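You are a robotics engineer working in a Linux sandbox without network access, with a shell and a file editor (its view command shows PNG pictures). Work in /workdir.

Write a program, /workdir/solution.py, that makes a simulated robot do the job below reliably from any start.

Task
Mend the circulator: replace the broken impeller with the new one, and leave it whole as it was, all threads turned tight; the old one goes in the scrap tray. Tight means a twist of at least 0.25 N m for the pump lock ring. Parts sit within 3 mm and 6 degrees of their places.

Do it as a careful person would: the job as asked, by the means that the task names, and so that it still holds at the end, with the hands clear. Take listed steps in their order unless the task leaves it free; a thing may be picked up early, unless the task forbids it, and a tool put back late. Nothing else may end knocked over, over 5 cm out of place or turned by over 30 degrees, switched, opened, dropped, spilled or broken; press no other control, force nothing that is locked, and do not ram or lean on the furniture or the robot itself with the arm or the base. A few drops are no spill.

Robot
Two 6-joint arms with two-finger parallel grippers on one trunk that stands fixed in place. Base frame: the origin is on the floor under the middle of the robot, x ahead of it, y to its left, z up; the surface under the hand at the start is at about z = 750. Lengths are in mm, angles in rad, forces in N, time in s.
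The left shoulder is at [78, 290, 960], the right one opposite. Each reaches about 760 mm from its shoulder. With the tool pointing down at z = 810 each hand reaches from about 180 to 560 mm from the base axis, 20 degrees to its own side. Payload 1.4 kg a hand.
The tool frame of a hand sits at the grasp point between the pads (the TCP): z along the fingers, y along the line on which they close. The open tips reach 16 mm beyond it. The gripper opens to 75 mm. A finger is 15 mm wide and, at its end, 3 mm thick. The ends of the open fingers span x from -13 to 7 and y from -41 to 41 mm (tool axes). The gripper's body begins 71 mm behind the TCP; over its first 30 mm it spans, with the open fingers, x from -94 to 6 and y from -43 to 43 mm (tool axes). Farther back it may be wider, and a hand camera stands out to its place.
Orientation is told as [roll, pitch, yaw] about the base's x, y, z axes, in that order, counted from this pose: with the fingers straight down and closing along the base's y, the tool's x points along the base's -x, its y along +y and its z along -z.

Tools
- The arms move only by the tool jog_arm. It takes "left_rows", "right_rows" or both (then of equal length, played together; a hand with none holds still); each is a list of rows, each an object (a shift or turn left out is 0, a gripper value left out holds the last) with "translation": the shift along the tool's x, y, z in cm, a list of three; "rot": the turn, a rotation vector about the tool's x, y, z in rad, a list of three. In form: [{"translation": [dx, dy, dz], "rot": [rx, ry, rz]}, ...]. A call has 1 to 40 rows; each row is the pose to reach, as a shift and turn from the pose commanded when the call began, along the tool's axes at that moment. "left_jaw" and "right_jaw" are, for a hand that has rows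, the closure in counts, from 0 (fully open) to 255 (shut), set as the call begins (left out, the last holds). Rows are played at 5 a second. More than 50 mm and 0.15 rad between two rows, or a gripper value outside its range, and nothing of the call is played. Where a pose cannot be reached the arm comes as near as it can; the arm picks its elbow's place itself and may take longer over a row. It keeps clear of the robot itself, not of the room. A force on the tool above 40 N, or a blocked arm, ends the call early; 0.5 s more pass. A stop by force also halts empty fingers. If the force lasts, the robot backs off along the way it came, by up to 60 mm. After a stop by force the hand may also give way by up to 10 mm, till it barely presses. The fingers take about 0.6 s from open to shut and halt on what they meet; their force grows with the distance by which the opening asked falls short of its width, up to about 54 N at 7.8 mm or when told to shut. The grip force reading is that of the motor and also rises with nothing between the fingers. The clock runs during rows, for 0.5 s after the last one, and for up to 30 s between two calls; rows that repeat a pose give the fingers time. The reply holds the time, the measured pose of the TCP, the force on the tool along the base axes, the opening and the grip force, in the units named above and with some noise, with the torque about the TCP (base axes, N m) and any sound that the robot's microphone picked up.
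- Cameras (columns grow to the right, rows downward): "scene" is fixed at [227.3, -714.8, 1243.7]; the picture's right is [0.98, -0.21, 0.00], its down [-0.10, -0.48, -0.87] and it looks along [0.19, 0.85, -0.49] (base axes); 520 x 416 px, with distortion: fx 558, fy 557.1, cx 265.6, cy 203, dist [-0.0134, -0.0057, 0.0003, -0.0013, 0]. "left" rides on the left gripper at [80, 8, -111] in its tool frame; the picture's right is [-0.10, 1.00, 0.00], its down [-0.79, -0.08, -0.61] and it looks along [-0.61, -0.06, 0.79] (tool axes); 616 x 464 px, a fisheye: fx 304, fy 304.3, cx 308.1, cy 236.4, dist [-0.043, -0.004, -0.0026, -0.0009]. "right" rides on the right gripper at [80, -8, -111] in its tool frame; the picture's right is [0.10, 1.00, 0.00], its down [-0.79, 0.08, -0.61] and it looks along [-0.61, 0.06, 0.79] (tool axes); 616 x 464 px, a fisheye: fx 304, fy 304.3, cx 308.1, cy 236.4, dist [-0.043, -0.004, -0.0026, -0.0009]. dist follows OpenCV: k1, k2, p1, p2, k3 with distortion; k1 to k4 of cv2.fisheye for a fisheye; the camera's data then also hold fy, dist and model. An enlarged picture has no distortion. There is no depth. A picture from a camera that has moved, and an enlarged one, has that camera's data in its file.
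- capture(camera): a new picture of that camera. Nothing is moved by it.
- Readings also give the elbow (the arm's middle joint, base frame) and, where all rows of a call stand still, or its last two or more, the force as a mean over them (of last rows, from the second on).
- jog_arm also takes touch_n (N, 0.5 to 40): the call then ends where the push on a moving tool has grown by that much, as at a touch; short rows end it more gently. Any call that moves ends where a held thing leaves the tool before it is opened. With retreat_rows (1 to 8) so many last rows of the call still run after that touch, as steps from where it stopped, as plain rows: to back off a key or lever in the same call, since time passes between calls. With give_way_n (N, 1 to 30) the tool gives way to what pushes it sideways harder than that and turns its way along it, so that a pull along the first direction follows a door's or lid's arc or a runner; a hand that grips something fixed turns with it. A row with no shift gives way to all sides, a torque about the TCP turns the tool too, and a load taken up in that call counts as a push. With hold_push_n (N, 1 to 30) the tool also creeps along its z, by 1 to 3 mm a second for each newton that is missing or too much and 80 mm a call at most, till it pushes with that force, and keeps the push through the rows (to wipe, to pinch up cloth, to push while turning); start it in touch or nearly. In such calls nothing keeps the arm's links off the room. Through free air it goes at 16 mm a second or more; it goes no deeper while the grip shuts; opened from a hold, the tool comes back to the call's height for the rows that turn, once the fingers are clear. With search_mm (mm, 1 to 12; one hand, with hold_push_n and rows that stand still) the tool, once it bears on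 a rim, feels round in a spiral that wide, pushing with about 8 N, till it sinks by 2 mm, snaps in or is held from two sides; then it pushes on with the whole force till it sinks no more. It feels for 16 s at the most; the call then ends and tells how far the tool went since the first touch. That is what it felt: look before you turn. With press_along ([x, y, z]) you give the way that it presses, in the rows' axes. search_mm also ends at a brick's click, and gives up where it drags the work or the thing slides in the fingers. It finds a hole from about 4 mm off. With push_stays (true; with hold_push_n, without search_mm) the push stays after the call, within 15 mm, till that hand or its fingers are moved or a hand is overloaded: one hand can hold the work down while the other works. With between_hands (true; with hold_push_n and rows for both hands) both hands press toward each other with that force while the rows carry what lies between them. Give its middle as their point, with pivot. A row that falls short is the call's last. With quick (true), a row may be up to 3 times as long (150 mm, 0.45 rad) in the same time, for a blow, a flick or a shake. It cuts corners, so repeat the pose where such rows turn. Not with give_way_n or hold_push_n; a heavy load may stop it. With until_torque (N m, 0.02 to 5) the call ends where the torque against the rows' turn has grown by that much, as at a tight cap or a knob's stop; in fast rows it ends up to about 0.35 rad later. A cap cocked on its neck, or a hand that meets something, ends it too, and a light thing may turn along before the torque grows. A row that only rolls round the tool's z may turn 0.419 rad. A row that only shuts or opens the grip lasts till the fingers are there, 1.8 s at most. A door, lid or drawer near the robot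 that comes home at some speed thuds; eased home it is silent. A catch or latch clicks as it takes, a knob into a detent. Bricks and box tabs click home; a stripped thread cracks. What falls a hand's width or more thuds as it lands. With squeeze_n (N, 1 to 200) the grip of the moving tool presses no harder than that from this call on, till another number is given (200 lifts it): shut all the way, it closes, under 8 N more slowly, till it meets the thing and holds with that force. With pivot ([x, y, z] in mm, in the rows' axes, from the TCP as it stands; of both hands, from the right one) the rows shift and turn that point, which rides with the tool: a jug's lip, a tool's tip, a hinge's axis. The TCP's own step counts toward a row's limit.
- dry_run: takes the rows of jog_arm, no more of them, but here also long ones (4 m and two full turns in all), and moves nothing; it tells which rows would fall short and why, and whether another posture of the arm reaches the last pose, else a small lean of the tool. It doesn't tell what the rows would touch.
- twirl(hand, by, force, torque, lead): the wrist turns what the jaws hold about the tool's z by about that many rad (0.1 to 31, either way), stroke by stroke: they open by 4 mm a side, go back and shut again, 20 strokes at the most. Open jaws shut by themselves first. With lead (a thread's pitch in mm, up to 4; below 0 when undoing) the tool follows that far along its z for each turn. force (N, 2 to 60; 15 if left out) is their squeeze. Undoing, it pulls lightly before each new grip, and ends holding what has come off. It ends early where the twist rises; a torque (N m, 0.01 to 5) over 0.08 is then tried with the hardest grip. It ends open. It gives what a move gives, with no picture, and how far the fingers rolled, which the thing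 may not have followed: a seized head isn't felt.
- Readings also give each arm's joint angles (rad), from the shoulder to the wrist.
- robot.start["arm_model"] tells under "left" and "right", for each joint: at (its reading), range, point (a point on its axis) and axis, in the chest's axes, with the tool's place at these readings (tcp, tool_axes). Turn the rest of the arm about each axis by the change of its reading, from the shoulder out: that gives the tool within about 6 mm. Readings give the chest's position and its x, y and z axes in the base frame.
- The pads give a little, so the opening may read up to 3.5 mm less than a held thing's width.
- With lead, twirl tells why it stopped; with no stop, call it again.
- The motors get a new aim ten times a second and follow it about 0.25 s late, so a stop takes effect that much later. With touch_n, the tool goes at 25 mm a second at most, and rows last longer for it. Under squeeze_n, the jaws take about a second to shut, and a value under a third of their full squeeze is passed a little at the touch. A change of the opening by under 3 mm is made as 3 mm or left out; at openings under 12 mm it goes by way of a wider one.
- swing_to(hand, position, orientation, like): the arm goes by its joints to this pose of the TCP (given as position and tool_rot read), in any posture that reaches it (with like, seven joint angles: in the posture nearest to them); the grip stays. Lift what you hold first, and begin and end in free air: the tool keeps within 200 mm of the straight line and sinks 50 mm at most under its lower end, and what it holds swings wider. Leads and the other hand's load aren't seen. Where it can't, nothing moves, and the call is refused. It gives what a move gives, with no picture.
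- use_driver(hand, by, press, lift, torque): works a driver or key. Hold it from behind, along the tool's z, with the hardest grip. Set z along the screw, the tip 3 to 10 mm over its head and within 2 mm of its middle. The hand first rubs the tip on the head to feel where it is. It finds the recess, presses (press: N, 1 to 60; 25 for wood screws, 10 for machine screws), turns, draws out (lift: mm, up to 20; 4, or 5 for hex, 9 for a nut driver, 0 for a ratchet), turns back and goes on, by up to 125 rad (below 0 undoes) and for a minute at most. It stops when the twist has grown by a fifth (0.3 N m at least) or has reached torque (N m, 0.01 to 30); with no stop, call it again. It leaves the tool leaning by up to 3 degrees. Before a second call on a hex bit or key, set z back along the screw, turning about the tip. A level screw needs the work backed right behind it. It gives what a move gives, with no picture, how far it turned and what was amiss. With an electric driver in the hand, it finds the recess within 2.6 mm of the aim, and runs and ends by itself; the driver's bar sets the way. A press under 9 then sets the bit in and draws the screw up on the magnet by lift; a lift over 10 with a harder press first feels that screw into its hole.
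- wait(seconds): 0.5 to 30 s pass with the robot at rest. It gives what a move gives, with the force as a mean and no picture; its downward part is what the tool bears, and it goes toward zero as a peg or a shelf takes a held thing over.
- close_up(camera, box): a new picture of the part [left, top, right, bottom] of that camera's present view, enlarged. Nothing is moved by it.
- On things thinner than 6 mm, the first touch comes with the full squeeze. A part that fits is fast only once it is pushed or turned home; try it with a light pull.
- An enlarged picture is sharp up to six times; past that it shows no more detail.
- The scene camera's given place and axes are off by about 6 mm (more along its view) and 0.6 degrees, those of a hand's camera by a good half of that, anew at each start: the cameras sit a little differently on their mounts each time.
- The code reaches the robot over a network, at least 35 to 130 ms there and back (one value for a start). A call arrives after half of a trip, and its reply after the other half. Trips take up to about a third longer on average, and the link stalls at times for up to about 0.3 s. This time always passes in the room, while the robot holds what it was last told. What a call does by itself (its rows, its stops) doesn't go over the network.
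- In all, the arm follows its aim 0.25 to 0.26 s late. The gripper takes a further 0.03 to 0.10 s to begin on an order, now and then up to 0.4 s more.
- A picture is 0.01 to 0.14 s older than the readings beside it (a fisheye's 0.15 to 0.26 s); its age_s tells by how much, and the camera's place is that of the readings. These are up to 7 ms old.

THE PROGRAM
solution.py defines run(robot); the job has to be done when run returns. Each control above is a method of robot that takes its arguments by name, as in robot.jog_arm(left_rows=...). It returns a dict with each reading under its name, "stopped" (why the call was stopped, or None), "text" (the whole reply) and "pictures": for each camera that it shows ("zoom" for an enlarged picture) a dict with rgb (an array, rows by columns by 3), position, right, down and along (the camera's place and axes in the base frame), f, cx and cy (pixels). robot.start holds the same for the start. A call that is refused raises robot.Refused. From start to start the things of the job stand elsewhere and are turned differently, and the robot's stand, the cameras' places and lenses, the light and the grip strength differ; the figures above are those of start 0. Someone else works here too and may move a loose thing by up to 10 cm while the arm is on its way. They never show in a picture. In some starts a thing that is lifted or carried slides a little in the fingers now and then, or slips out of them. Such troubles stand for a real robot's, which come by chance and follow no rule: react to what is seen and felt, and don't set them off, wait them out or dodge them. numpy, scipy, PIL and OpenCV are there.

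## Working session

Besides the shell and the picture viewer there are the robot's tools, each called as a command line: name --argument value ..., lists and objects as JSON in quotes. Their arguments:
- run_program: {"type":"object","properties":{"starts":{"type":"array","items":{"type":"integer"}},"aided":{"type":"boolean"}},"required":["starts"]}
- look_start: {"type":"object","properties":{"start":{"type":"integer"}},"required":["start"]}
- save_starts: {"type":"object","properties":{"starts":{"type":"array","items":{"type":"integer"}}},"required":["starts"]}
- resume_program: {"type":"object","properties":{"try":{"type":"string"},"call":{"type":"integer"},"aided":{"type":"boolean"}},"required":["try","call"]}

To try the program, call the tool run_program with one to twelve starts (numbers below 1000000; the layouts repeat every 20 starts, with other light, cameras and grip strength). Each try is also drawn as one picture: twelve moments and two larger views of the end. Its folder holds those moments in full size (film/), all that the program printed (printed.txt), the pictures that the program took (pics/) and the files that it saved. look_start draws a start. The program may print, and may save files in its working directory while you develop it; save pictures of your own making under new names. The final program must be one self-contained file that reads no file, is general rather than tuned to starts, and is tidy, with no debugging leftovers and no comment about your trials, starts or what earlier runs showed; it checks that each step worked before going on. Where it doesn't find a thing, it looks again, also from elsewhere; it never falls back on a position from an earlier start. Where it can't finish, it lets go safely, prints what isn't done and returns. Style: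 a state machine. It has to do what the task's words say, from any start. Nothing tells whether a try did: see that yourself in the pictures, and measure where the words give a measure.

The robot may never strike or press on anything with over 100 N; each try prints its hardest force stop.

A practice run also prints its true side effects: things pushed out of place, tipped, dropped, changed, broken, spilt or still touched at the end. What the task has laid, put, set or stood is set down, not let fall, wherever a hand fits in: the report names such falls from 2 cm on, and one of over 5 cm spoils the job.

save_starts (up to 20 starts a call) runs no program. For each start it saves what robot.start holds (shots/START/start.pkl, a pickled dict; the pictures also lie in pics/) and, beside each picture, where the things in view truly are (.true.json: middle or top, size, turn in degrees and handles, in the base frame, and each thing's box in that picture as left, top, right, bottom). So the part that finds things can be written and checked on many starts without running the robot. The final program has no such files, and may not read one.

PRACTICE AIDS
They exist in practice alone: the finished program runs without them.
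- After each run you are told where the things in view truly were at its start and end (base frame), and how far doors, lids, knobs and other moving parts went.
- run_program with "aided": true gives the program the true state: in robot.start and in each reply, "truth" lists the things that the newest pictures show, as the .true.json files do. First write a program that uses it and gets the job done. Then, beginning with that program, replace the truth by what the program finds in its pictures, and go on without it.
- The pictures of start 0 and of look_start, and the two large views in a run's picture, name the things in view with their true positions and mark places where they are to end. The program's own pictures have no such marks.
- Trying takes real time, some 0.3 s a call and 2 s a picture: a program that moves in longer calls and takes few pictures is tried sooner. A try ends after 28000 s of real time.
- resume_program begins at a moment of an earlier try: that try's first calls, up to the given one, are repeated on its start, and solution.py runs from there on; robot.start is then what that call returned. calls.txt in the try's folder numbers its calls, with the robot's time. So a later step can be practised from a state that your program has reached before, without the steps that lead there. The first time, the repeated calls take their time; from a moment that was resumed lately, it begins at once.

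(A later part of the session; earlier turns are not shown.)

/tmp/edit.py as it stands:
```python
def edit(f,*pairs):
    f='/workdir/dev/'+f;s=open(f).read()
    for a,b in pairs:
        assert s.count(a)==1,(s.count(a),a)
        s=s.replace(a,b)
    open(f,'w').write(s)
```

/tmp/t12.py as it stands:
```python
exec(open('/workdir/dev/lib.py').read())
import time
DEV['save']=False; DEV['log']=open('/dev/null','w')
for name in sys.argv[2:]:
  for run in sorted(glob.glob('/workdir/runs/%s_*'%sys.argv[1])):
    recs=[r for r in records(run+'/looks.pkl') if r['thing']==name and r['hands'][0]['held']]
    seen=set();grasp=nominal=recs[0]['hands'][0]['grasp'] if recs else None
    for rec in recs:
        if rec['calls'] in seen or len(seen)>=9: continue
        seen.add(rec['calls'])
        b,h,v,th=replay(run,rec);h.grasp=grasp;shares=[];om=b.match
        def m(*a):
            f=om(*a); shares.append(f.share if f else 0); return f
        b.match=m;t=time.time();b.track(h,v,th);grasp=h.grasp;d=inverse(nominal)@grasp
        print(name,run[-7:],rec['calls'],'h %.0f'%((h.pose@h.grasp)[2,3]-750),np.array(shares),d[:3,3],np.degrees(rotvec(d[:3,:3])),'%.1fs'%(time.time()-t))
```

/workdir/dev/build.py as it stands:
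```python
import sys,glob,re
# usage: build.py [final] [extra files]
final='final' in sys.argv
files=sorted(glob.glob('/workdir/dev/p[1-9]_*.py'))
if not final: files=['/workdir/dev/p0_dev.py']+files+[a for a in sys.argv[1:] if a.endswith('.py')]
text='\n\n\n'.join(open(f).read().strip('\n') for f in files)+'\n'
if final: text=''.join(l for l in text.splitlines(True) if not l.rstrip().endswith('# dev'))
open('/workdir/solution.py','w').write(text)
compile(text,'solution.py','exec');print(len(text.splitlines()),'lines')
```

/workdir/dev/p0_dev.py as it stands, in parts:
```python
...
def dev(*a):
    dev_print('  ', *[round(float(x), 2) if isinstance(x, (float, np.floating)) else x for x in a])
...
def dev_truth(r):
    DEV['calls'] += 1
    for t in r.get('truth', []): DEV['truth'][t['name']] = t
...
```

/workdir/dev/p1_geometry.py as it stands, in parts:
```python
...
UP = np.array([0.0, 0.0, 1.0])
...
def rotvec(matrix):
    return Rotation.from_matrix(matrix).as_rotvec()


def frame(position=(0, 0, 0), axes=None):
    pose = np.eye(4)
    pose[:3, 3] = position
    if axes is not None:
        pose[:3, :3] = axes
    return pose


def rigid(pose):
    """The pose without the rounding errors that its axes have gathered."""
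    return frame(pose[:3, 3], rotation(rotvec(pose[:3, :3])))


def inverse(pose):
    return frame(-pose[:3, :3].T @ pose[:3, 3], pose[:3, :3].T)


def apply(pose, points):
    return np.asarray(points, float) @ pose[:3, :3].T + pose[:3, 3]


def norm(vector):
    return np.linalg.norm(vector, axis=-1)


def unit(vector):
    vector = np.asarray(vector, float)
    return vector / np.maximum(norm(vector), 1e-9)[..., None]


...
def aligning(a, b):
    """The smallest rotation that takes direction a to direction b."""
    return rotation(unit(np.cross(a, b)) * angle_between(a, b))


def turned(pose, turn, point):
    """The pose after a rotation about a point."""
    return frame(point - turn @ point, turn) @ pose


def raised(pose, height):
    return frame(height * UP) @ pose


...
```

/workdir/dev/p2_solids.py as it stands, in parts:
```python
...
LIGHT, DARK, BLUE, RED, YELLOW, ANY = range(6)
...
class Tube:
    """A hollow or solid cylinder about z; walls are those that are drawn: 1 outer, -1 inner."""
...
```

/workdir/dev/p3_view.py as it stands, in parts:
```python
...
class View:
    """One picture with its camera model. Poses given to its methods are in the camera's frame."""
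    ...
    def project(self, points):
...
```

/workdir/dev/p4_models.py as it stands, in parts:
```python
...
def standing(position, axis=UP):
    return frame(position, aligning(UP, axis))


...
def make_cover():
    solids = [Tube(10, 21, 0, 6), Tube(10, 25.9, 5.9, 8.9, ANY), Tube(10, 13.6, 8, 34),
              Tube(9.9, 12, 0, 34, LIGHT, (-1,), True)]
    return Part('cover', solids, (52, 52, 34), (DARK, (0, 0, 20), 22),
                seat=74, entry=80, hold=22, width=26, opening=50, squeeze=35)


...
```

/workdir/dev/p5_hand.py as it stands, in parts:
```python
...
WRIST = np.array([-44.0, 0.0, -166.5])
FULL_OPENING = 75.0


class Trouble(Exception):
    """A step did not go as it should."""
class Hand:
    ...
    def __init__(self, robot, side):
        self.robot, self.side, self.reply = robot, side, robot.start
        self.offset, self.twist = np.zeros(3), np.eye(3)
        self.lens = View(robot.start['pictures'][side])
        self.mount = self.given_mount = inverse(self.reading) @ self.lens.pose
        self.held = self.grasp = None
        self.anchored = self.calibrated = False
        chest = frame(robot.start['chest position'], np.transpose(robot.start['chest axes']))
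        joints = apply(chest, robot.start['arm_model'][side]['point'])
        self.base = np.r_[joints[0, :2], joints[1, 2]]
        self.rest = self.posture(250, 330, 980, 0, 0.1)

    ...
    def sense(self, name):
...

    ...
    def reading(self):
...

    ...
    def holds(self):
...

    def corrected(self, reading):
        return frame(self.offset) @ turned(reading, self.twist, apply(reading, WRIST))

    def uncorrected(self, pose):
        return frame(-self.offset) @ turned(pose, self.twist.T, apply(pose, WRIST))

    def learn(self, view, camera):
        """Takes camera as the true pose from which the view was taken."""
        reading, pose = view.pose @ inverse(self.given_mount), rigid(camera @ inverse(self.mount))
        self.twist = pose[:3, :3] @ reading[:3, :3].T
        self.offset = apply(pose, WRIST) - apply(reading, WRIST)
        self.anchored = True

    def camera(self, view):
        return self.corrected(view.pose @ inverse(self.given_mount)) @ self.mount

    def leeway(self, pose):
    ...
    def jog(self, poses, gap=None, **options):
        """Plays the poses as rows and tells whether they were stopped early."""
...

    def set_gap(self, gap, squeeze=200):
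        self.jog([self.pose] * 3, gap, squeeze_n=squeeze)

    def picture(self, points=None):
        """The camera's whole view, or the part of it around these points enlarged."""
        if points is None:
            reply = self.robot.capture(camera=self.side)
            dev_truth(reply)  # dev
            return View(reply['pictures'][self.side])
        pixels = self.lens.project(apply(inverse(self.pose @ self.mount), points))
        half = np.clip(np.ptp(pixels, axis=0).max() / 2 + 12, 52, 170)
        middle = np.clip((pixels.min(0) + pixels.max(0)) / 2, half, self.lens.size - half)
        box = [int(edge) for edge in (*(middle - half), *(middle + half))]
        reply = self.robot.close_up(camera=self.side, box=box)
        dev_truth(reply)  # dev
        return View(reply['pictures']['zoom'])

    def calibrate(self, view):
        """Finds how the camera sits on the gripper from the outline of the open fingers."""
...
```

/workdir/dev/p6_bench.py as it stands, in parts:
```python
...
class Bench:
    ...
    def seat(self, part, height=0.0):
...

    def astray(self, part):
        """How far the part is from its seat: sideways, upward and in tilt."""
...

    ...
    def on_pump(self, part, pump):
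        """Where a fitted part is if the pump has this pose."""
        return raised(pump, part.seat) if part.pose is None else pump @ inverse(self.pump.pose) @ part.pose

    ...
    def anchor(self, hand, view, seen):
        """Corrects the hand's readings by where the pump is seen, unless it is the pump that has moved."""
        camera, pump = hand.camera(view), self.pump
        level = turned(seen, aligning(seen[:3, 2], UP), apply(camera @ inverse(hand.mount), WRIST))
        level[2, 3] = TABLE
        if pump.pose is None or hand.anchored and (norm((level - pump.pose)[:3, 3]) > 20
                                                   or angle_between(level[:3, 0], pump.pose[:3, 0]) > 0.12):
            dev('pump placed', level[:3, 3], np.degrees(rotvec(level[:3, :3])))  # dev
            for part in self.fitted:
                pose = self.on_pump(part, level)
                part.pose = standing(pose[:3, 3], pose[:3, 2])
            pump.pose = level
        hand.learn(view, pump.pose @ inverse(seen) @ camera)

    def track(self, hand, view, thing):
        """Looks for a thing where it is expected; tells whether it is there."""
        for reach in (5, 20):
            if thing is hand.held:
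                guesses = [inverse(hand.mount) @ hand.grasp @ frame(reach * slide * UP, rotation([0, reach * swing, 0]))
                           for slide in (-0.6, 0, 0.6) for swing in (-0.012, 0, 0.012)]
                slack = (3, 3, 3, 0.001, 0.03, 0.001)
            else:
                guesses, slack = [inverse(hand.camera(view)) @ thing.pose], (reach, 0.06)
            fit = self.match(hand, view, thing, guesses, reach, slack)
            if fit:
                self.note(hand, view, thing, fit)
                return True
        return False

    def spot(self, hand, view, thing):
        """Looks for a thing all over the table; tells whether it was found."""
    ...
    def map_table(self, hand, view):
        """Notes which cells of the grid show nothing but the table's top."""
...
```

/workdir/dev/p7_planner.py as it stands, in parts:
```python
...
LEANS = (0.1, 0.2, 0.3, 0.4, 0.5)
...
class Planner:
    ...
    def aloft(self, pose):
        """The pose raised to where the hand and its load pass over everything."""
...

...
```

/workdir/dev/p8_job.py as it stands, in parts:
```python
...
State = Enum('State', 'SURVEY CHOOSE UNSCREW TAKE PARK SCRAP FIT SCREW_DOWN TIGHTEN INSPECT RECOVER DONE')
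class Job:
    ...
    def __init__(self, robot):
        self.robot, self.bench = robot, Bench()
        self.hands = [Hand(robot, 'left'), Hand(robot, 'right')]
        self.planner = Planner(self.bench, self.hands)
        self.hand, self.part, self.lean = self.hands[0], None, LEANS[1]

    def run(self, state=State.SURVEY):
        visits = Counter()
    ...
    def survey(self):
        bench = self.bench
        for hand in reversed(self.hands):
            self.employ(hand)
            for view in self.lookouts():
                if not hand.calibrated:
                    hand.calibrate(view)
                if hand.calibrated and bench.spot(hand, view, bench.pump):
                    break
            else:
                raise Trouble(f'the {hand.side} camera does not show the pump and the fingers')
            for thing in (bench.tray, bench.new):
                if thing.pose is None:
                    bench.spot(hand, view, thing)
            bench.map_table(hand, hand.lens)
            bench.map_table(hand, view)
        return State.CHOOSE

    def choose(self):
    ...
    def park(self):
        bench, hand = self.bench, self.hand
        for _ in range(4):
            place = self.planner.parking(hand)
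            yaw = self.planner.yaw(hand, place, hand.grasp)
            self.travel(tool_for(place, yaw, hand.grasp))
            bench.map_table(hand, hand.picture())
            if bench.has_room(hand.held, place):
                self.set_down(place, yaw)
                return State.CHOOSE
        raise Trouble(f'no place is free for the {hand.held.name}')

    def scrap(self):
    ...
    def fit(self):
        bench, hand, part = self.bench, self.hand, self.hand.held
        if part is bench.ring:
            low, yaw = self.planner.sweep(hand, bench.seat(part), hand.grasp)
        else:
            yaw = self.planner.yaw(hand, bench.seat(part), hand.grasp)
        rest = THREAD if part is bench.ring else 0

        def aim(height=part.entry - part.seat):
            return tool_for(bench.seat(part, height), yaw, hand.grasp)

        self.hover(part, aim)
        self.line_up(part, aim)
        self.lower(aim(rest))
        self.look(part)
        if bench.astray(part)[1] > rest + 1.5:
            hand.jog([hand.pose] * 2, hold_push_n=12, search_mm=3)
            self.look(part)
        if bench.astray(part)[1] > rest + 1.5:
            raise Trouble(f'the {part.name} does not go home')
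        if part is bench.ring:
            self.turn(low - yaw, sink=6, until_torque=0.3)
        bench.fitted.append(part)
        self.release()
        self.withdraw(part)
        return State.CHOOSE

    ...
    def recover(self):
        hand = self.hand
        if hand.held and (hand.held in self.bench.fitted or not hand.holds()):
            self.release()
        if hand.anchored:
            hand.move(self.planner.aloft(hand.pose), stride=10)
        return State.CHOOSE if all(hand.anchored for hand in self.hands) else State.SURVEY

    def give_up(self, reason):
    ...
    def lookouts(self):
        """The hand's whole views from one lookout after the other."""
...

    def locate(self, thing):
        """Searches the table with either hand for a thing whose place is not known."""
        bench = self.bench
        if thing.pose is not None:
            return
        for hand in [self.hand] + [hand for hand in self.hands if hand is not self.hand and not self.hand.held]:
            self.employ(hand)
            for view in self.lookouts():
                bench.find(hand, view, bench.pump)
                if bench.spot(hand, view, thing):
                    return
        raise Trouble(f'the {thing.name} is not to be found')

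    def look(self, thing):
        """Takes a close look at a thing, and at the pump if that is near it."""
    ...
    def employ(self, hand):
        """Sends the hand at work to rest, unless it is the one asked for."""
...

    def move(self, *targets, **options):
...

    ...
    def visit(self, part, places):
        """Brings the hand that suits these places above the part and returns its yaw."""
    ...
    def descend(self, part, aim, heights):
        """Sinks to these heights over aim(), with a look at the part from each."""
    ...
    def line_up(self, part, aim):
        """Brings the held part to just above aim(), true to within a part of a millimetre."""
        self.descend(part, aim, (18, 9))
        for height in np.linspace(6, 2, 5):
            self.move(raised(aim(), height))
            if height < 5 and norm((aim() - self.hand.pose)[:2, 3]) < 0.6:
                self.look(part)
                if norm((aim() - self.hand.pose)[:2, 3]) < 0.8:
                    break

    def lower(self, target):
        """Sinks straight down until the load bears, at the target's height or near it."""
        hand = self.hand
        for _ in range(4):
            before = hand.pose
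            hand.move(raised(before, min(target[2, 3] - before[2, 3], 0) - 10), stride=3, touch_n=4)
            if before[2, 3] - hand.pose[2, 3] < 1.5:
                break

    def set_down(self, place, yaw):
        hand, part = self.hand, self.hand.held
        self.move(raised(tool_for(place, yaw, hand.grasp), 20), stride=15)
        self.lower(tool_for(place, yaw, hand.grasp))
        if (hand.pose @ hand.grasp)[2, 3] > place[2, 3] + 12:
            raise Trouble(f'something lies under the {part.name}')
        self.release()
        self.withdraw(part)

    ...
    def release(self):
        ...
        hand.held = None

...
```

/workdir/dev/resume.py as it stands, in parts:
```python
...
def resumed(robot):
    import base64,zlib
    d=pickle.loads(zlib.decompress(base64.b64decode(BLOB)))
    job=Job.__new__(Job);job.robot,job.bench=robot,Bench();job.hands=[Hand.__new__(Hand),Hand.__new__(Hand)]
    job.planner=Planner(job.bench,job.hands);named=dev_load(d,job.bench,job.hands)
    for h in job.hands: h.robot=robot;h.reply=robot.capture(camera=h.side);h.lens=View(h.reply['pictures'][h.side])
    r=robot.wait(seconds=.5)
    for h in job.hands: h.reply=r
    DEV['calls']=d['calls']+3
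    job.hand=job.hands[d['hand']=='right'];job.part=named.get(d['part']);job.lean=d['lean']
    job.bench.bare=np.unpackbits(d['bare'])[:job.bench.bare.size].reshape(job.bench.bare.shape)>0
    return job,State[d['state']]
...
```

```bash
cd /workdir; cp -r dev /tmp/dev_backup_1; cat > /tmp/e30.py <<'E'
exec(open('/tmp/edit.py').read())
edit('p4_models.py',("""    solids = [Tube(10, 21, 0, 6), Tube(10, 25.9, 5.9, 8.9, ANY), Tube(10, 13.6, 8, 34),
              Tube(9.9, 12, 0, 34, LIGHT, (-1,), True)]
""","""    solids = [Tube(10, 21, 0, 6), Tube(10, 25.9, 5.85, 8.9, ANY, creases=True), Tube(10, 13.6, 8, 32),
              Tube(9.95, 12.7, 32, 34), Tube(9.95, 12.7, 33.95, 34, ANY, (1, -1))]
"""))
edit('p5_hand.py',
("""        self.mount = self.given_mount = inverse(self.reading) @ self.lens.pose
""","""        self.mount = self.given_mount = inverse(self.reading) @ self.lens.pose
        self.given_mounts = [self.given_mount]
"""),
("""        return frame(self.offset) @ turned(reading, self.twist, apply(reading, WRIST))
""","""        return frame(reading[:3, 3] + self.offset, self.twist @ reading[:3, :3])
"""),
("""        return frame(-self.offset) @ turned(pose, self.twist.T, apply(pose, WRIST))
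""","""        return frame(pose[:3, 3] - self.offset, self.twist.T @ pose[:3, :3])

    def reading_at(self, view):
        return view.pose @ inverse(self.given_mount)
"""),
("""        reading, pose = view.pose @ inverse(self.given_mount), rigid(camera @ inverse(self.mount))
        self.twist = pose[:3, :3] @ reading[:3, :3].T
        self.offset = apply(pose, WRIST) - apply(reading, WRIST)
""","""        reading, pose = self.reading_at(view), rigid(camera @ inverse(self.mount))
        self.twist, self.offset = pose[:3, :3] @ reading[:3, :3].T, (pose - reading)[:3, 3]
"""),
("""        return self.corrected(view.pose @ inverse(self.given_mount)) @ self.mount
""","""        return self.corrected(self.reading_at(view)) @ self.mount
"""),
("""            reply = self.robot.capture(camera=self.side)
            dev_truth(reply)  # dev
            return View(reply['pictures'][self.side])
        pixels = self.lens.project(apply(inverse(self.pose @ self.mount), points))
        half = np.clip(np.ptp(pixels, axis=0).max() / 2 + 12, 52, 170)
        middle = np.clip((pixels.min(0) + pixels.max(0)) / 2, half, self.lens.size - half)
        box = [int(edge) for edge in (*(middle - half), *(middle + half))]
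        reply = self.robot.close_up(camera=self.side, box=box)
        dev_truth(reply)  # dev
        return View(reply['pictures']['zoom'])
""","""            reply = self.robot.capture(camera=self.side)
        else:
            pixels = self.lens.project(apply(inverse(self.pose @ self.mount), points))
            half = np.clip(np.ptp(pixels, axis=0).max() / 2 + 12, 52, 170)
            middle = np.clip((pixels.min(0) + pixels.max(0)) / 2, half, self.lens.size - half)
            reply = self.robot.close_up(camera=self.side, box=[int(edge) for edge in (*(middle - half), *(middle + half))])
        dev_truth(reply)  # dev
        view = View(reply['pictures'][self.side if points is None else 'zoom'])
        self.given_mounts.append(inverse(self.reading) @ view.pose)
        self.given_mount = rigid(np.median(self.given_mounts, axis=0))
        return view
"""),
("""    def set_gap(self""","""    def feel_in(self):
        \"\"\"Presses down on what the load rests on, and feels round for where it sinks.\"\"\"
        self.jog([self.pose] * 2, hold_push_n=8, search_mm=2.5, press_along=(-self.pose[2, :3]).tolist())

    def relax(self):
        \"\"\"Gives way until the hand hardly presses any more.\"\"\"
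        for _ in range(4):
            force = np.array(self.sense('wrist_force'))
            if norm(force) < 3:
                break
            self.move(frame(force / STIFFNESS) @ self.pose)

    def set_gap(self"""),
("""FULL_OPENING = 75.0
""","""FULL_OPENING = 75.0
STIFFNESS = 0.7
"""))
edit('p6_bench.py',
("""        level = turned(seen, aligning(seen[:3, 2], UP), apply(camera @ inverse(hand.mount), WRIST))
""","""        level = turned(seen, aligning(seen[:3, 2], UP), (camera @ inverse(hand.mount))[:3, 3])
"""),
("""            dev('pump placed', level[:3, 3], np.degrees(rotvec(level[:3, :3])))  # dev
            for part in self.fitted:
                pose = self.on_pump(part, level)
                part.pose = standing(pose[:3, 3], pose[:3, 2])
            pump.pose = level
        hand.learn(view, pump.pose @ inverse(seen) @ camera)
""","""            self.place_pump(level)
        hand.learn(view, pump.pose @ inverse(seen) @ camera)

    def place_pump(self, pump):
        dev('pump placed', pump[:3, 3], np.degrees(rotvec(pump[:3, :3])))  # dev
        for part in self.fitted:
            pose = self.on_pump(part, pump)
            part.pose = standing(pose[:3, 3], pose[:3, 2])
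        self.pump.pose = pump

    def register(self, views):
        \"\"\"Shifts and turns the pump so that both hands, by their views of it, are about where they are read.\"\"\"
        read = np.array([hand.reading_at(view)[:3, 3] for hand, view in views.items()]) * [1, 1, 0]
        seen = read + np.array([hand.offset for hand in views]) * [1, 1, 0]
        turn = aligning(seen[1] - seen[0], read[1] - read[0])
        change = frame(read.mean(0) - turn @ seen.mean(0), turn)
        self.place_pump(change @ self.pump.pose)
        for hand, view in views.items():
            hand.learn(view, change @ hand.camera(view))
            dev('registered', hand.side, hand.offset, np.degrees(rotvec(hand.twist)))  # dev
"""),
("""                guesses, slack = [inverse(hand.camera(view)) @ thing.pose], (reach, 0.06)
""","""                guess, slack = inverse(hand.camera(view)) @ thing.pose, (reach, 0.06)
                depths = (-0.8, 0, 0.8) if isinstance(thing, Part) else (0,)
                guesses = [frame(reach * depth * unit(guess[:3, 3])) @ guess for depth in depths]
"""))
edit('p8_job.py',
("""        bench = self.bench
        for hand in reversed(self.hands):
            self.employ(hand)
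            for view in self.lookouts():
                if not hand.calibrated:
                    hand.calibrate(view)
                if hand.calibrated and bench.spot(hand, view, bench.pump):
                    break
            else:
                raise Trouble(f'the {hand.side} camera does not show the pump and the fingers')
            for thing in (bench.tray, bench.new):
                if thing.pose is None:
                    bench.spot(hand, view, thing)
            bench.map_table(hand, hand.lens)
            bench.map_table(hand, view)
        return State.CHOOSE
""","""        bench = self.bench
        views = {hand: self.sight_pump(hand) for hand in reversed(self.hands)}
        bench.register(views)
        if any(norm(hand.offset) > 25 or norm(rotvec(hand.twist)) > 0.16 for hand in self.hands):
            raise Trouble('the hands do not see the pump in the same place')
        for hand, view in views.items():
            for thing in (bench.tray, bench.new):
                if thing.pose is None:
                    bench.spot(hand, view, thing)
            bench.map_table(hand, hand.lens)
            bench.map_table(hand, view)
        self.surveyed = True
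        return State.CHOOSE
"""),
("""        self.hand, self.part, self.lean = self.hands[0], None, LEANS[1]
""","""        self.hand, self.part, self.lean = self.hands[0], None, LEANS[1]
        self.surveyed = False
"""),
("""        self.line_up(part, aim)
        self.lower(aim(rest))
        self.look(part)
        if bench.astray(part)[1] > rest + 1.5:
            hand.jog([hand.pose] * 2, hold_push_n=12, search_mm=3)
            self.look(part)
        if bench.astray(part)[1] > rest + 1.5:
            raise Trouble(f'the {part.name} does not go home')
""","""        self.descend(part, aim, (18, 9))
        self.line_up(part, aim)
        for attempt in range(6):
            self.lower(aim(rest))
            self.look(part)
            aside, above, _ = bench.astray(part)
            if above < rest + 2.5:
                break
            if above < part.entry - part.seat - 3:
                self.move(aim(above))
            elif aside > 0.7 and attempt < 2 or aside > 2.5:
                self.move(raised(hand.pose, 8))
                self.line_up(part, aim)
            else:
                hand.feel_in()
                hand.relax()
        else:
            raise Trouble(f'the {part.name} does not go home')
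"""),
("""        hand = self.hand
        if hand.held and (hand.held in self.bench.fitted or not hand.holds()):
            self.release()
        if hand.anchored:
            hand.move(self.planner.aloft(hand.pose), stride=10)
        return State.CHOOSE if all(hand.anchored for hand in self.hands) else State.SURVEY
""","""        bench, hand = self.bench, self.hand
        if not self.surveyed:
            return State.SURVEY
        hand.relax()
        if hand.held and (hand.held in bench.fitted or not hand.holds()):
            self.release()
        hand.move(self.planner.aloft(hand.pose), stride=10)
        if bench.fitted and not hand.held:
            self.visit(bench.fitted[-1], [bench.seat(bench.fitted[-1])])
        return State.CHOOSE
"""),
("""    def locate(self, thing):
""","""    def sight_pump(self, hand):
        \"\"\"Brings the hand to a lookout from which it sees the pump, and returns that view.\"\"\"
        self.employ(hand)
        hand.forget()
        for view in self.lookouts():
            if not hand.calibrated:
                hand.calibrate(view)
            if hand.calibrated and self.bench.spot(hand, view, self.bench.pump):
                return view
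        raise Trouble(f'the {hand.side} camera does not show the pump and the fingers')

    def locate(self, thing):
"""),
("""        self.descend(part, aim, (18, 9))
        for height in np.linspace(6, 2, 5):""","""        for height in np.linspace(6, 2, 5):"""),
("""        hand, part = self.hand, self.hand.held
        part.pose = standing((hand.pose @ hand.grasp)[:3, 3])
""","""        hand, part = self.hand, self.hand.held
        part.pose = standing((hand.pose @ hand.grasp)[:3, 3])
""" ))
edit('p5_hand.py',
("""        self.offset, self.twist = np.zeros(3), np.eye(3)
        self.lens""","""        self.forget()
        self.lens"""),
("""        self.anchored = self.calibrated = False
""","""        self.calibrated = False
"""),
("""    def learn(self, view, camera):""","""    def forget(self):
        self.offset, self.twist, self.anchored = np.zeros(3), np.eye(3), False

    def learn(self, view, camera):"""))
E
python3 /tmp/e30.py
sed -i "s/job.hand=job.hands\[d/job.surveyed=True;job.hand=job.hands[d/" dev/resume.py
python3 dev/build.py; python3 /tmp/t12.py 018 cover 'new impeller' 2>&1 | head -70
```

```text
1381 lines
cover _start0 339 h 115 [0.94] [0.82 0.14 0.81] [-0.04 -0.2   0.  ] 1.8s
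cover _start0 343 h 98 [0.94] [0.78 0.14 0.84] [-0.06 -0.13  0.  ] 1.6s
cover _start0 347 h 88 [0.94] [0.74 0.15 0.87] [-0.09 -0.14  0.  ] 1.6s
cover _start0 352 h 86 [0.92] [0.72 0.15 0.88] [-0.11 -0.16  0.  ] 1.6s
cover _start0 356 h 75 [0.93] [0.77 0.08 0.74] [-0.12 -0.06  0.  ] 1.6s
cover start15 230 h 116 [0.95] [-2.79  0.27  4.22] [-0.06  1.12  0.  ] 1.5s
cover start15 234 h 103 [0.94] [-2.85  0.29  4.36] [-0.1   1.07  0.  ] 1.3s
cover start15 238 h 93 [0.94] [-2.83  0.27  4.28] [-0.14  1.09 -0.  ] 1.3s
cover start15 243 h 93 [0.93] [-2.82  0.26  4.28] [-0.17  1.07 -0.  ] 1.3s
cover start15 248 h 79 [0.95] [-3.04  0.23  4.32] [-0.22  1.71  0.  ] 1.3s
cover start15 251 h 75 [0.95] [-2.55  0.25  4.38] [-0.2   0.35  0.  ] 1.3s
cover _start4 226 h 113 [0.96] [1.99 0.23 2.16] [ 0.02 -0.46  0.  ] 1.6s
cover _start4 230 h 98 [0.96] [1.97 0.25 2.21] [ 0.05 -0.48 -0.  ] 1.4s
cover _start4 234 h 91 [0.94] [1.99 0.25 2.19] [ 0.07 -0.51  0.  ] 1.4s
cover _start4 243 h 76 [0.94] [2.17 0.26 2.24] [ 0.07 -1.01 -0.  ] 1.5s
new impeller _start0 199 h 105 [0.71] [-2.05  0.09 -0.27] [-0.05 -0.08 -0.  ] 1.8s
new impeller _start0 203 h 103 [0.72] [-2.07  0.08 -0.22] [-0.1  -0.17 -0.  ] 1.7s
new impeller _start0 207 h 93 [0.78] [-2.16  0.05 -0.1 ] [-0.16 -0.25 -0.  ] 1.6s
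new impeller _start0 212 h 90 [0.81] [-2.21  0.06  0.01] [-0.21 -0.42 -0.  ] 1.7s
new impeller _start0 216 h 84 [0.82] [-2.14  0.02 -0.07] [-0.25 -0.51 -0.  ] 1.8s
new impeller _start0 219 h 90 [0.82] [-2.19  0.02  0.02] [-0.29 -0.61 -0.  ] 1.7s
new impeller _start0 222 h 68 [0.89] [-3.08  0.26  0.83] [-0.29 -0.95 -0.  ] 1.2s
new impeller _start0 226 h 98 [0.8] [-1.94  0.07  0.13] [-0.31 -1.34 -0.  ] 1.7s
new impeller _start0 230 h 104 [0.73] [-1.94  0.09  0.12] [-0.32 -1.33 -0.  ] 1.7s
new impeller start15 187 h 108 [0.86] [-1.29  0.36  0.1 ] [ 0.08 -0.8   0.  ] 1.6s
new impeller start15 191 h 101 [0.88] [-1.29  0.38  0.03] [ 0.13 -0.64 -0.  ] 1.2s
new impeller start15 195 h 92 [0.91] [-1.3   0.39  0.06] [ 0.16 -0.69 -0.  ] 1.2s
new impeller start15 200 h 87 [0.94] [-1.27  0.41 -0.03] [ 0.2  -0.56 -0.  ] 1.2s
new impeller start15 203 h 86 [0.96] [-1.21  0.41 -0.09] [ 0.23 -0.56 -0.  ] 1.3s
new impeller start15 207 h 66 [0.89] [-1.3   0.42  0.03] [ 0.25 -0.59 -0.  ] 1.2s
new impeller _start4 181 h 107 [0.8] [-2.04  0.3  -0.11] [ 0.01 -0.57 -0.  ] 1.7s
new impeller _start4 185 h 103 [0.84] [-2.11  0.35  0.04] [ 0.02 -0.56 -0.  ] 1.7s
new impeller _start4 189 h 93 [0.88] [-2.07  0.31 -0.06] [ 0.02 -0.6  -0.  ] 1.2s
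new impeller _start4 194 h 87 [0.89] [-2.15  0.35  0.13] [ 0.03 -0.66 -0.  ] 1.2s
new impeller _start4 198 h 84 [0.93] [-2.16  0.35  0.1 ] [ 0.03 -0.6  -0.  ] 1.2s
new impeller _start4 202 h 65 [0.95] [-2.28  0.33  0.14] [ 0.03 -0.53 -0.  ] 1.0s
new impeller _start4 205 h 66 [0.93] [-3.22  0.39  1.27] [0.04 0.44 0.  ] 1.2s
new impeller _start5 205 h 106 [0.86] [-0.86  0.11  0.66] [-0.01 -1.79 -0.  ] 1.2s
new impeller _start5 208 h 97 [0.85] [-0.84  0.11  0.66] [-0.04 -1.84 -0.  ] 1.6s
new impeller _start5 212 h 96 [0.81] [-0.92  0.13  0.78] [-0.06 -1.94 -0.  ] 1.8s
new impeller _start5 216 h 88 [0.86] [-0.95  0.14  0.76] [-0.06 -1.8  -0.  ] 1.4s
new impeller _start5 222 h 82 [0.94] [-0.91  0.13  0.7 ] [-0.06 -1.72 -0.  ] 1.3s
new impeller _start5 226 h 82 [0.94] [-0.9   0.13  0.71] [-0.06 -1.77 -0.  ] 1.3s
new impeller _start5 229 h 68 [0.73] [-1.15  0.14  0.68] [-0.06 -0.94 -0.  ] 1.8s
new impeller _start5 233 h 103 [0.8] [-1.32  0.16  0.78] [-0.05 -1.04 -0.  ] 1.7s
new impeller _start5 237 h 100 [0.83] [-1.24  0.13  0.72] [-0.05 -1.06 -0.  ] 1.5s
```

```bash
cd /workdir; cat > /tmp/e31.py <<'E'
exec(open('/tmp/edit.py').read())
edit('p6_bench.py',("raised(pump, part.seat) if part.pose is None else","raised(pump, part.seat) if self.pump.pose is None else"))
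edit('p8_job.py',("""        self.employ(hand)
        hand.forget()
""","""        self.employ(hand)
"""),("""        views = {hand: self""","""        bench.pump.pose = None
        for hand in self.hands:
            hand.forget()
        views = {hand: self"""))
edit('p0_dev.py',("l[:200]","l[:260]"))
E
python3 /tmp/e31.py; python3 dev/build.py
```

```text
1383 lines
```

run_program --starts '[5,21,22,23,27,28]' --aided true

```text
start 5: the program ran to its end; ended at 849 s after 564 calls; force stops 0; side effects: none; picture: runs/020_start5/film.png
truly, at the start (base frame, mm): circulator motor middle [486.0, 34.0, 792.0], turned -87.0 degrees; new impeller middle [428.0, 236.0, 772.0], turned -77.0 degrees; pump cover middle [486.0, 34.0, 841.0], turned -87.0 degrees; pump lock ring middle [486.0, 34.0, 828.0], turned -87.0 degrees; scrap top [384.0, -154.0, 754.0], turned -89.0 degrees; impeller board middle [428.0, 236.0, 755.0], turned -77.0 degrees; scrap tray middle [384.0, -154.0, 764.0], turned -89.0 degrees; circulator leaflet middle [679.0, 73.0, 883.0], turned -93.0 degrees
truly, at the end (base frame, mm): circulator motor middle [486.0, 34.0, 792.0], turned -87.0 degrees; new impeller middle [486.0, 34.0, 828.0], turned -78.0 degrees; pump cover middle [486.0, 34.0, 841.0], turned -75.0 degrees; pump lock ring middle [486.0, 34.0, 828.0], turned 63.0 degrees; broken impeller middle [388.0, -154.0, 768.0], turned -99.0 degrees; scrap top [384.0, -154.0, 754.0], turned -89.0 degrees; impeller board middle [428.0, 236.0, 755.0], turned -77.0 degrees; scrap tray middle [384.0, -154.0, 764.0], turned -89.0 degrees
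truly, parts that move: pizza box left lid wing turns from 90 (shut) to 0 (open) degrees: 0 at the start, 0 to 0 on the way, 0 at the end
The circulator has its new impeller and is tight; the old one is in the scrap tray.

start 21: the program ran to its end; ended at 946 s after 711 calls; force stops 0; side effects: none; picture: runs/020_start21/film.png
truly, at the start (base frame, mm): circulator motor middle [476.0, 116.0, 792.0], turned -83.0 degrees; new impeller middle [459.0, 281.0, 772.0], turned 75.0 degrees; pump cover middle [476.0, 116.0, 841.0], turned -83.0 degrees; pump lock ring middle [476.0, 116.0, 828.0], turned -83.0 degrees; scrap top [416.0, -70.0, 754.0], turned -90.0 degrees; scrap tray middle [416.0, -70.0, 764.0], turned -90.0 degrees; impeller board middle [472.0, 269.0, 755.0], turned -86.0 degrees; circulator leaflet middle [719.0, 166.0, 883.0], turned -94.0 degrees
truly, at the end (base frame, mm): circulator motor middle [476.0, 116.0, 792.0], turned -82.0 degrees; new impeller middle [477.0, 116.0, 828.0], turned 60.0 degrees; pump cover middle [477.0, 117.0, 841.0], turned -84.0 degrees; pump lock ring middle [375.0, 358.0, 758.0], turned -46.0 degrees; broken impeller middle [420.0, -74.0, 768.0], turned -82.0 degrees; scrap top [416.0, -70.0, 754.0], turned -90.0 degrees; impeller board middle [472.0, 269.0, 755.0], turned -86.0 degrees; scrap tray middle [416.0, -70.0, 764.0], turned -90.0 degrees
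Not finished, because TAKE was tried too often: the lock ring is not fitted, the lock ring is not tight.

start 22: the program ran to its end; ended at 740 s after 477 calls; force stops 0; side effects: none; picture: runs/020_start22/film.png
truly, at the start (base frame, mm): circulator motor middle [453.0, -13.0, 792.0], turned -97.0 degrees; new impeller middle [385.0, 154.0, 772.0], turned -23.0 degrees; pump cover middle [453.0, -13.0, 841.0], turned -97.0 degrees; pump lock ring middle [453.0, -13.0, 828.0], turned -97.0 degrees; scrap top [398.0, -193.0, 754.0], turned -80.0 degrees; impeller board middle [369.0, 170.0, 755.0], turned -108.0 degrees; scrap tray middle [398.0, -193.0, 764.0], turned -80.0 degrees; circulator leaflet middle [630.0, 10.0, 883.0], turned -90.0 degrees
truly, at the end (base frame, mm): circulator motor middle [453.0, -13.0, 792.0], turned -97.0 degrees; new impeller middle [453.0, -12.0, 828.0], turned -58.0 degrees; pump cover middle [454.0, -12.0, 841.0], turned -98.0 degrees; pump lock ring middle [453.0, -13.0, 828.0], turned -28.0 degrees; broken impeller middle [400.0, -193.0, 768.0], turned -97.0 degrees; scrap top [398.0, -193.0, 754.0], turned -80.0 degrees; impeller board middle [369.0, 170.0, 755.0], turned -108.0 degrees; scrap tray middle [398.0, -193.0, 764.0], turned -80.0 degrees
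INSPECT: the cover is not where it was
The circulator has its new impeller and is tight; the old one is in the scrap tray.

start 23: the program ran to its end; ended at 849 s after 515 calls; force stops 0; side effects: dp ring is still touched; picture: runs/020_start23/film.png
truly, at the start (base frame, mm): circulator motor middle [415.0, -14.0, 792.0], turned -83.0 degrees; new impeller middle [452.0, 173.0, 772.0], turned -102.0 degrees; pump cover middle [415.0, -14.0, 841.0], turned -83.0 degrees; pump lock ring middle [415.0, -14.0, 828.0], turned -83.0 degrees; scrap top [477.0, -192.0, 754.0], turned -89.0 degrees; scrap tray middle [477.0, -192.0, 764.0], turned -89.0 degrees; impeller board middle [469.0, 170.0, 755.0], turned -91.0 degrees; circulator leaflet middle [684.0, 131.0, 883.0], turned -83.0 degrees
truly, at the end (base frame, mm): circulator motor middle [413.0, -13.0, 792.0], turned -84.0 degrees; new impeller middle [414.0, -13.0, 828.0], turned -104.0 degrees; pump cover middle [413.0, -14.0, 841.0], turned -72.0 degrees; pump lock ring middle [411.0, -17.0, 894.0], turned 126.0 degrees; broken impeller middle [483.0, -194.0, 768.0], turned -82.0 degrees; scrap top [477.0, -192.0, 754.0], turned -89.0 degrees; scrap tray middle [477.0, -192.0, 764.0], turned -89.0 degrees; impeller board middle [469.0, 170.0, 755.0], turned -91.0 degrees; circulator leaflet middle [684.0, 131.0, 883.0], turned -83.0 degrees
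truly, parts that move: pizza box lid flap turns from 90 (shut) to 0 (open) degrees: 0 at the start, 0 to 0 on the way, 0 at the end
PARK: there is no room to park the lock ring
PARK: there is no room to park the lock ring
PARK: there is no room to park the lock ring
PARK: there is no room to park the lock ring
PARK: there is no room to park the lock ring
PARK: there is no room to park the lock ring
PARK: there is no room to park the lock ring
PARK: there is no room to park the lock ring
PARK: there is no room to park the lock ring
PARK: there is no room to park the lock ring
PARK: there is no room to park the lock ring
PARK: there is no room to park the lock ring
PARK: there is no room to park the lock ring
PARK: there is no room to park the lock ring
Not finished, because PARK was tried too often: the lock ring is not fitted, the lock ring is not tight.
The hands are not clear: there is no room to park the lock ring.

start 27: the program ran to its end; ended at 912 s after 722 calls; force stops 0; side effects: none; picture: runs/020_start27/film.png
truly, at the start (base frame, mm): circulator motor middle [387.0, 99.0, 792.0], turned -97.0 degrees; new impeller middle [425.0, 302.0, 772.0], turned -76.0 degrees; pump cover middle [387.0, 99.0, 841.0], turned -97.0 degrees; pump lock ring middle [387.0, 99.0, 828.0], turned -97.0 degrees; scrap top [401.0, -86.0, 754.0], turned -83.0 degrees; impeller board middle [425.0, 302.0, 755.0], turned -76.0 degrees; scrap tray middle [401.0, -86.0, 764.0], turned -83.0 degrees; circulator leaflet middle [645.0, 142.0, 883.0], turned -104.0 degrees
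truly, at the end (base frame, mm): circulator motor middle [387.0, 98.0, 792.0], turned -97.0 degrees; new impeller middle [387.0, 99.0, 828.0], turned -77.0 degrees; pump cover middle [327.0, 400.0, 767.0], turned -97.0 degrees; pump lock ring middle [310.0, 252.0, 758.0], turned -62.0 degrees; broken impeller middle [411.0, -86.0, 768.0], turned -120.0 degrees; scrap top [401.0, -86.0, 754.0], turned -83.0 degrees; impeller board middle [425.0, 302.0, 755.0], turned -76.0 degrees; scrap tray middle [401.0, -86.0, 764.0], turned -83.0 degrees
Not finished, because TAKE was tried too often: the cover is not fitted, the lock ring is not fitted, the lock ring is not tight.

start 28: the program ran to its end; ended at 929 s after 727 calls; force stops 0; side effects: none; picture: runs/020_start28/film.png
truly, at the start (base frame, mm): circulator motor middle [393.0, 3.0, 792.0], turned -85.0 degrees; new impeller middle [465.0, 189.0, 772.0], turned -93.0 degrees; pump cover middle [393.0, 3.0, 841.0], turned -85.0 degrees; pump lock ring middle [393.0, 3.0, 828.0], turned -85.0 degrees; scrap top [471.0, -190.0, 754.0], turned -105.0 degrees; scrap tray middle [471.0, -190.0, 764.0], turned -105.0 degrees; impeller board middle [465.0, 189.0, 755.0], turned -93.0 degrees
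truly, at the end (base frame, mm): circulator motor middle [393.0, 2.0, 792.0], turned -84.0 degrees; new impeller middle [393.0, 3.0, 828.0], turned -105.0 degrees; pump cover middle [422.0, 385.0, 767.0], turned -78.0 degrees; pump lock ring middle [367.0, 291.0, 758.0], turned 54.0 degrees; broken impeller middle [474.0, -190.0, 768.0], turned -81.0 degrees; scrap top [471.0, -190.0, 754.0], turned -105.0 degrees; scrap tray middle [471.0, -190.0, 764.0], turned -105.0 degrees; impeller board middle [465.0, 189.0, 755.0], turned -93.0 degrees
truly, parts that move: pizza box lid flap turns from 90 (shut) to 0 (open) degrees: 0 at the start, 0 to 0 on the way, 0 at the end
Not finished, because TAKE was tried too often: the cover is not fitted, the lock ring is not fitted, the lock ring is not tight.
```

```bash
cd /workdir; for s in 21 27 28 23; do echo "=== $s"; grep -n "^==\|TROUBLE\|registered\|pump placed\|plan " runs/020_start$s/log.txt | grep -v CHOOSE | head -42 | cut -c1-120; done
```

```text
=== 21
1:== SURVEY None call 0 t0
6:   pump placed [491.75 111.53 750.  ] [ -0.    -0.   -85.09]
11:   pump placed [481.99 115.17 750.  ] [ -0.   -0.  -82.9]
12:   registered right [-0.01 -3.57  3.37] [-3.2   1.27  2.19]
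13:   registered left [ 0.01  3.57 -2.34] [-0.58 -0.48  2.45]
17:== UNSCREW lock ring call 6 t16
18:   plan left 0.2 0.0
139:== PARK lock ring call 95 t192
150:== TAKE cover call 103 t208
151:   plan left 0.2 0.0
178:== PARK cover call 119 t230
189:== TAKE old impeller call 127 t245
190:   plan left 0.5 0.0
217:== SCRAP old impeller call 143 t267
231:== TAKE new impeller call 151 t281
232:   plan left 0.2 0.0
254:== FIT new impeller call 165 t302
295:== TAKE new impeller call 191 t332
296:   plan left 0.2 0.0
322:== FIT new impeller call 206 t351
362:== TAKE new impeller call 231 t379
363:   plan left 0.2 0.0
389:== FIT new impeller call 246 t399
427:== TAKE new impeller call 271 t427
428:   plan left 0.2 0.0
454:== FIT new impeller call 286 t447
498:== TAKE new impeller call 313 t476
499:   plan left 0.2 0.0
525:== FIT new impeller call 328 t495
562:== TAKE new impeller call 352 t521
563:   plan left 0.2 0.0
589:== FIT new impeller call 367 t539
630:== TAKE new impeller call 393 t565
631:   plan left 0.2 0.0
658:== FIT new impeller call 409 t585
694:== TAKE new impeller call 432 t609
695:   plan left 0.2 0.0
721:== FIT new impeller call 447 t628
760:== TAKE new impeller call 471 t654
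761:   plan left 0.2 0.0
787:== FIT new impeller call 486 t673
831:== TAKE new impeller call 515 t718
=== 27
1:== SURVEY None call 0 t0
6:   pump placed [390.8   98.25 750.  ] [  0.     0.   -95.98]
11:   pump placed [392.14  99.05 750.  ] [  0.     0.   -96.31]
12:   registered right [-0.01  1.32  1.25] [-0.79 -0.87 -0.33]
13:   registered left [ 0.01 -1.32  2.62] [ 0.31 -2.87  1.35]
18:== UNSCREW lock ring call 6 t16
19:   plan left 0.2 0.0
137:== PARK lock ring call 92 t186
148:== TAKE cover call 100 t201
149:   plan left 0.2 0.0
176:== PARK cover call 116 t222
187:== TAKE old impeller call 124 t237
189:   plan right 0.4 0.4
216:== SCRAP old impeller call 141 t263
230:== TAKE new impeller call 149 t276
232:   plan left 0.2 0.0
255:== FIT new impeller call 165 t301
295:== TAKE new impeller call 190 t328
296:   plan left 0.2 0.0
322:== FIT new impeller call 205 t347
366:== TAKE new impeller call 232 t375
367:   plan left 0.2 0.0
393:== FIT new impeller call 247 t394
430:== TAKE new impeller call 271 t420
431:   plan left 0.2 0.0
457:== FIT new impeller call 286 t439
495:== TAKE new impeller call 309 t463
496:   plan left 0.2 0.0
522:== FIT new impeller call 324 t482
579:== TAKE new impeller call 362 t518
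580:   plan left 0.2 0.0
606:== FIT new impeller call 377 t536
647:== TAKE new impeller call 403 t562
648:   plan left 0.2 0.0
674:== FIT new impeller call 418 t580
714:== TAKE new impeller call 443 t605
715:   plan left 0.2 0.0
741:== FIT new impeller call 458 t624
781:== TAKE new impeller call 483 t649
782:   plan left 0.2 0.0
808:== FIT new impeller call 498 t667
846:== TAKE new impeller call 521 t691
=== 28
1:== SURVEY None call 0 t0
6:   pump placed [397.11   1.09 750.  ] [ -0.    0.  -83.5]
11:   pump placed [397.14  -1.3  750.  ] [ -0.     0.   -83.51]
12:   registered right [-0.02 -2.36  2.16] [ 3.18 -1.45 -0.02]
13:   registered left [ 0.02  2.36 -3.42] [2.32 1.37 1.8 ]
17:== UNSCREW lock ring call 6 t16
18:   plan left 0.2 0.0
149:== PARK lock ring call 102 t202
160:== TAKE cover call 110 t217
161:   plan left 0.2 0.0
188:== PARK cover call 126 t240
199:== TAKE old impeller call 134 t257
201:   plan right 0.2 0.0
228:== SCRAP old impeller call 151 t283
242:== TAKE new impeller call 159 t296
244:   plan left 0.2 0.0
267:== FIT new impeller call 175 t320
305:== TAKE new impeller call 198 t346
306:   plan left 0.2 0.0
332:== FIT new impeller call 213 t365
368:== TAKE new impeller call 236 t389
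369:   plan left 0.2 0.0
395:== FIT new impeller call 251 t408
433:== TAKE new impeller call 274 t432
434:   plan left 0.2 0.0
460:== FIT new impeller call 289 t451
497:== TAKE new impeller call 313 t477
498:   plan left 0.2 0.0
524:== FIT new impeller call 328 t496
565:== TAKE new impeller call 354 t521
566:   plan left 0.2 0.0
592:== FIT new impeller call 369 t539
632:== TAKE new impeller call 394 t563
633:   plan left 0.2 0.0
659:== FIT new impeller call 409 t582
713:== TAKE new impeller call 444 t616
714:   plan left 0.2 0.0
740:== FIT new impeller call 459 t636
784:== TAKE new impeller call 486 t661
785:   plan left 0.2 0.0
811:== FIT new impeller call 501 t679
852:== TAKE new impeller call 527 t706
=== 23
1:== SURVEY None call 0 t0
6:   pump placed [415.17  -8.16 750.  ] [ -0.     0.   -81.01]
11:   pump placed [420.75 -13.31 750.  ] [ -0.     0.   -83.47]
12:   registered right [ 0.   -0.11 -0.64] [-2.31 -0.44 -2.47]
13:   registered left [-0.    0.11 -0.23] [-2.68 -0.6   0.31]
17:== UNSCREW lock ring call 6 t17
19:   plan right 0.2 0.0
144:== PARK lock ring call 100 t195
155:== TAKE cover call 108 t211
156:   plan right 0.2 0.0
183:== PARK cover call 124 t232
194:== TAKE old impeller call 132 t246
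195:   plan right 0.2 0.0
222:== SCRAP old impeller call 148 t267
236:== TAKE new impeller call 156 t280
238:   plan left 0.3 0.0
261:== FIT new impeller call 172 t306
311:== TAKE cover call 203 t339
312:   plan left 0.5 -0.2
335:== FIT cover call 218 t361
374:== TAKE lock ring call 242 t387
376:   plan right 0.2 0.0
399:== FIT lock ring call 258 t414
464:== SCREW_DOWN None call 302 t482
465:   plan right 0.2 0.0
579:== TIGHTEN None call 385 t629
593:== INSPECT None call 393 t639
603:   plan right 0.2 0.0
613:== UNSCREW lock ring call 399 t647
614:   plan right 0.2 0.0
751:== PARK lock ring call 501 t825
752:   TROUBLE there is no room to park the lock ring
753:== RECOVER lock ring call 501 t825
756:== PARK lock ring call 502 t827
757:   TROUBLE there is no room to park the lock ring
758:== RECOVER lock ring call 502 t827
761:== PARK lock ring call 503 t829
762:   TROUBLE there is no room to park the lock ring
763:== RECOVER lock ring call 503 t829
766:== PARK lock ring call 504 t831
767:   TROUBLE there is no room to park the lock ring
768:== RECOVER lock ring call 504 t831
```

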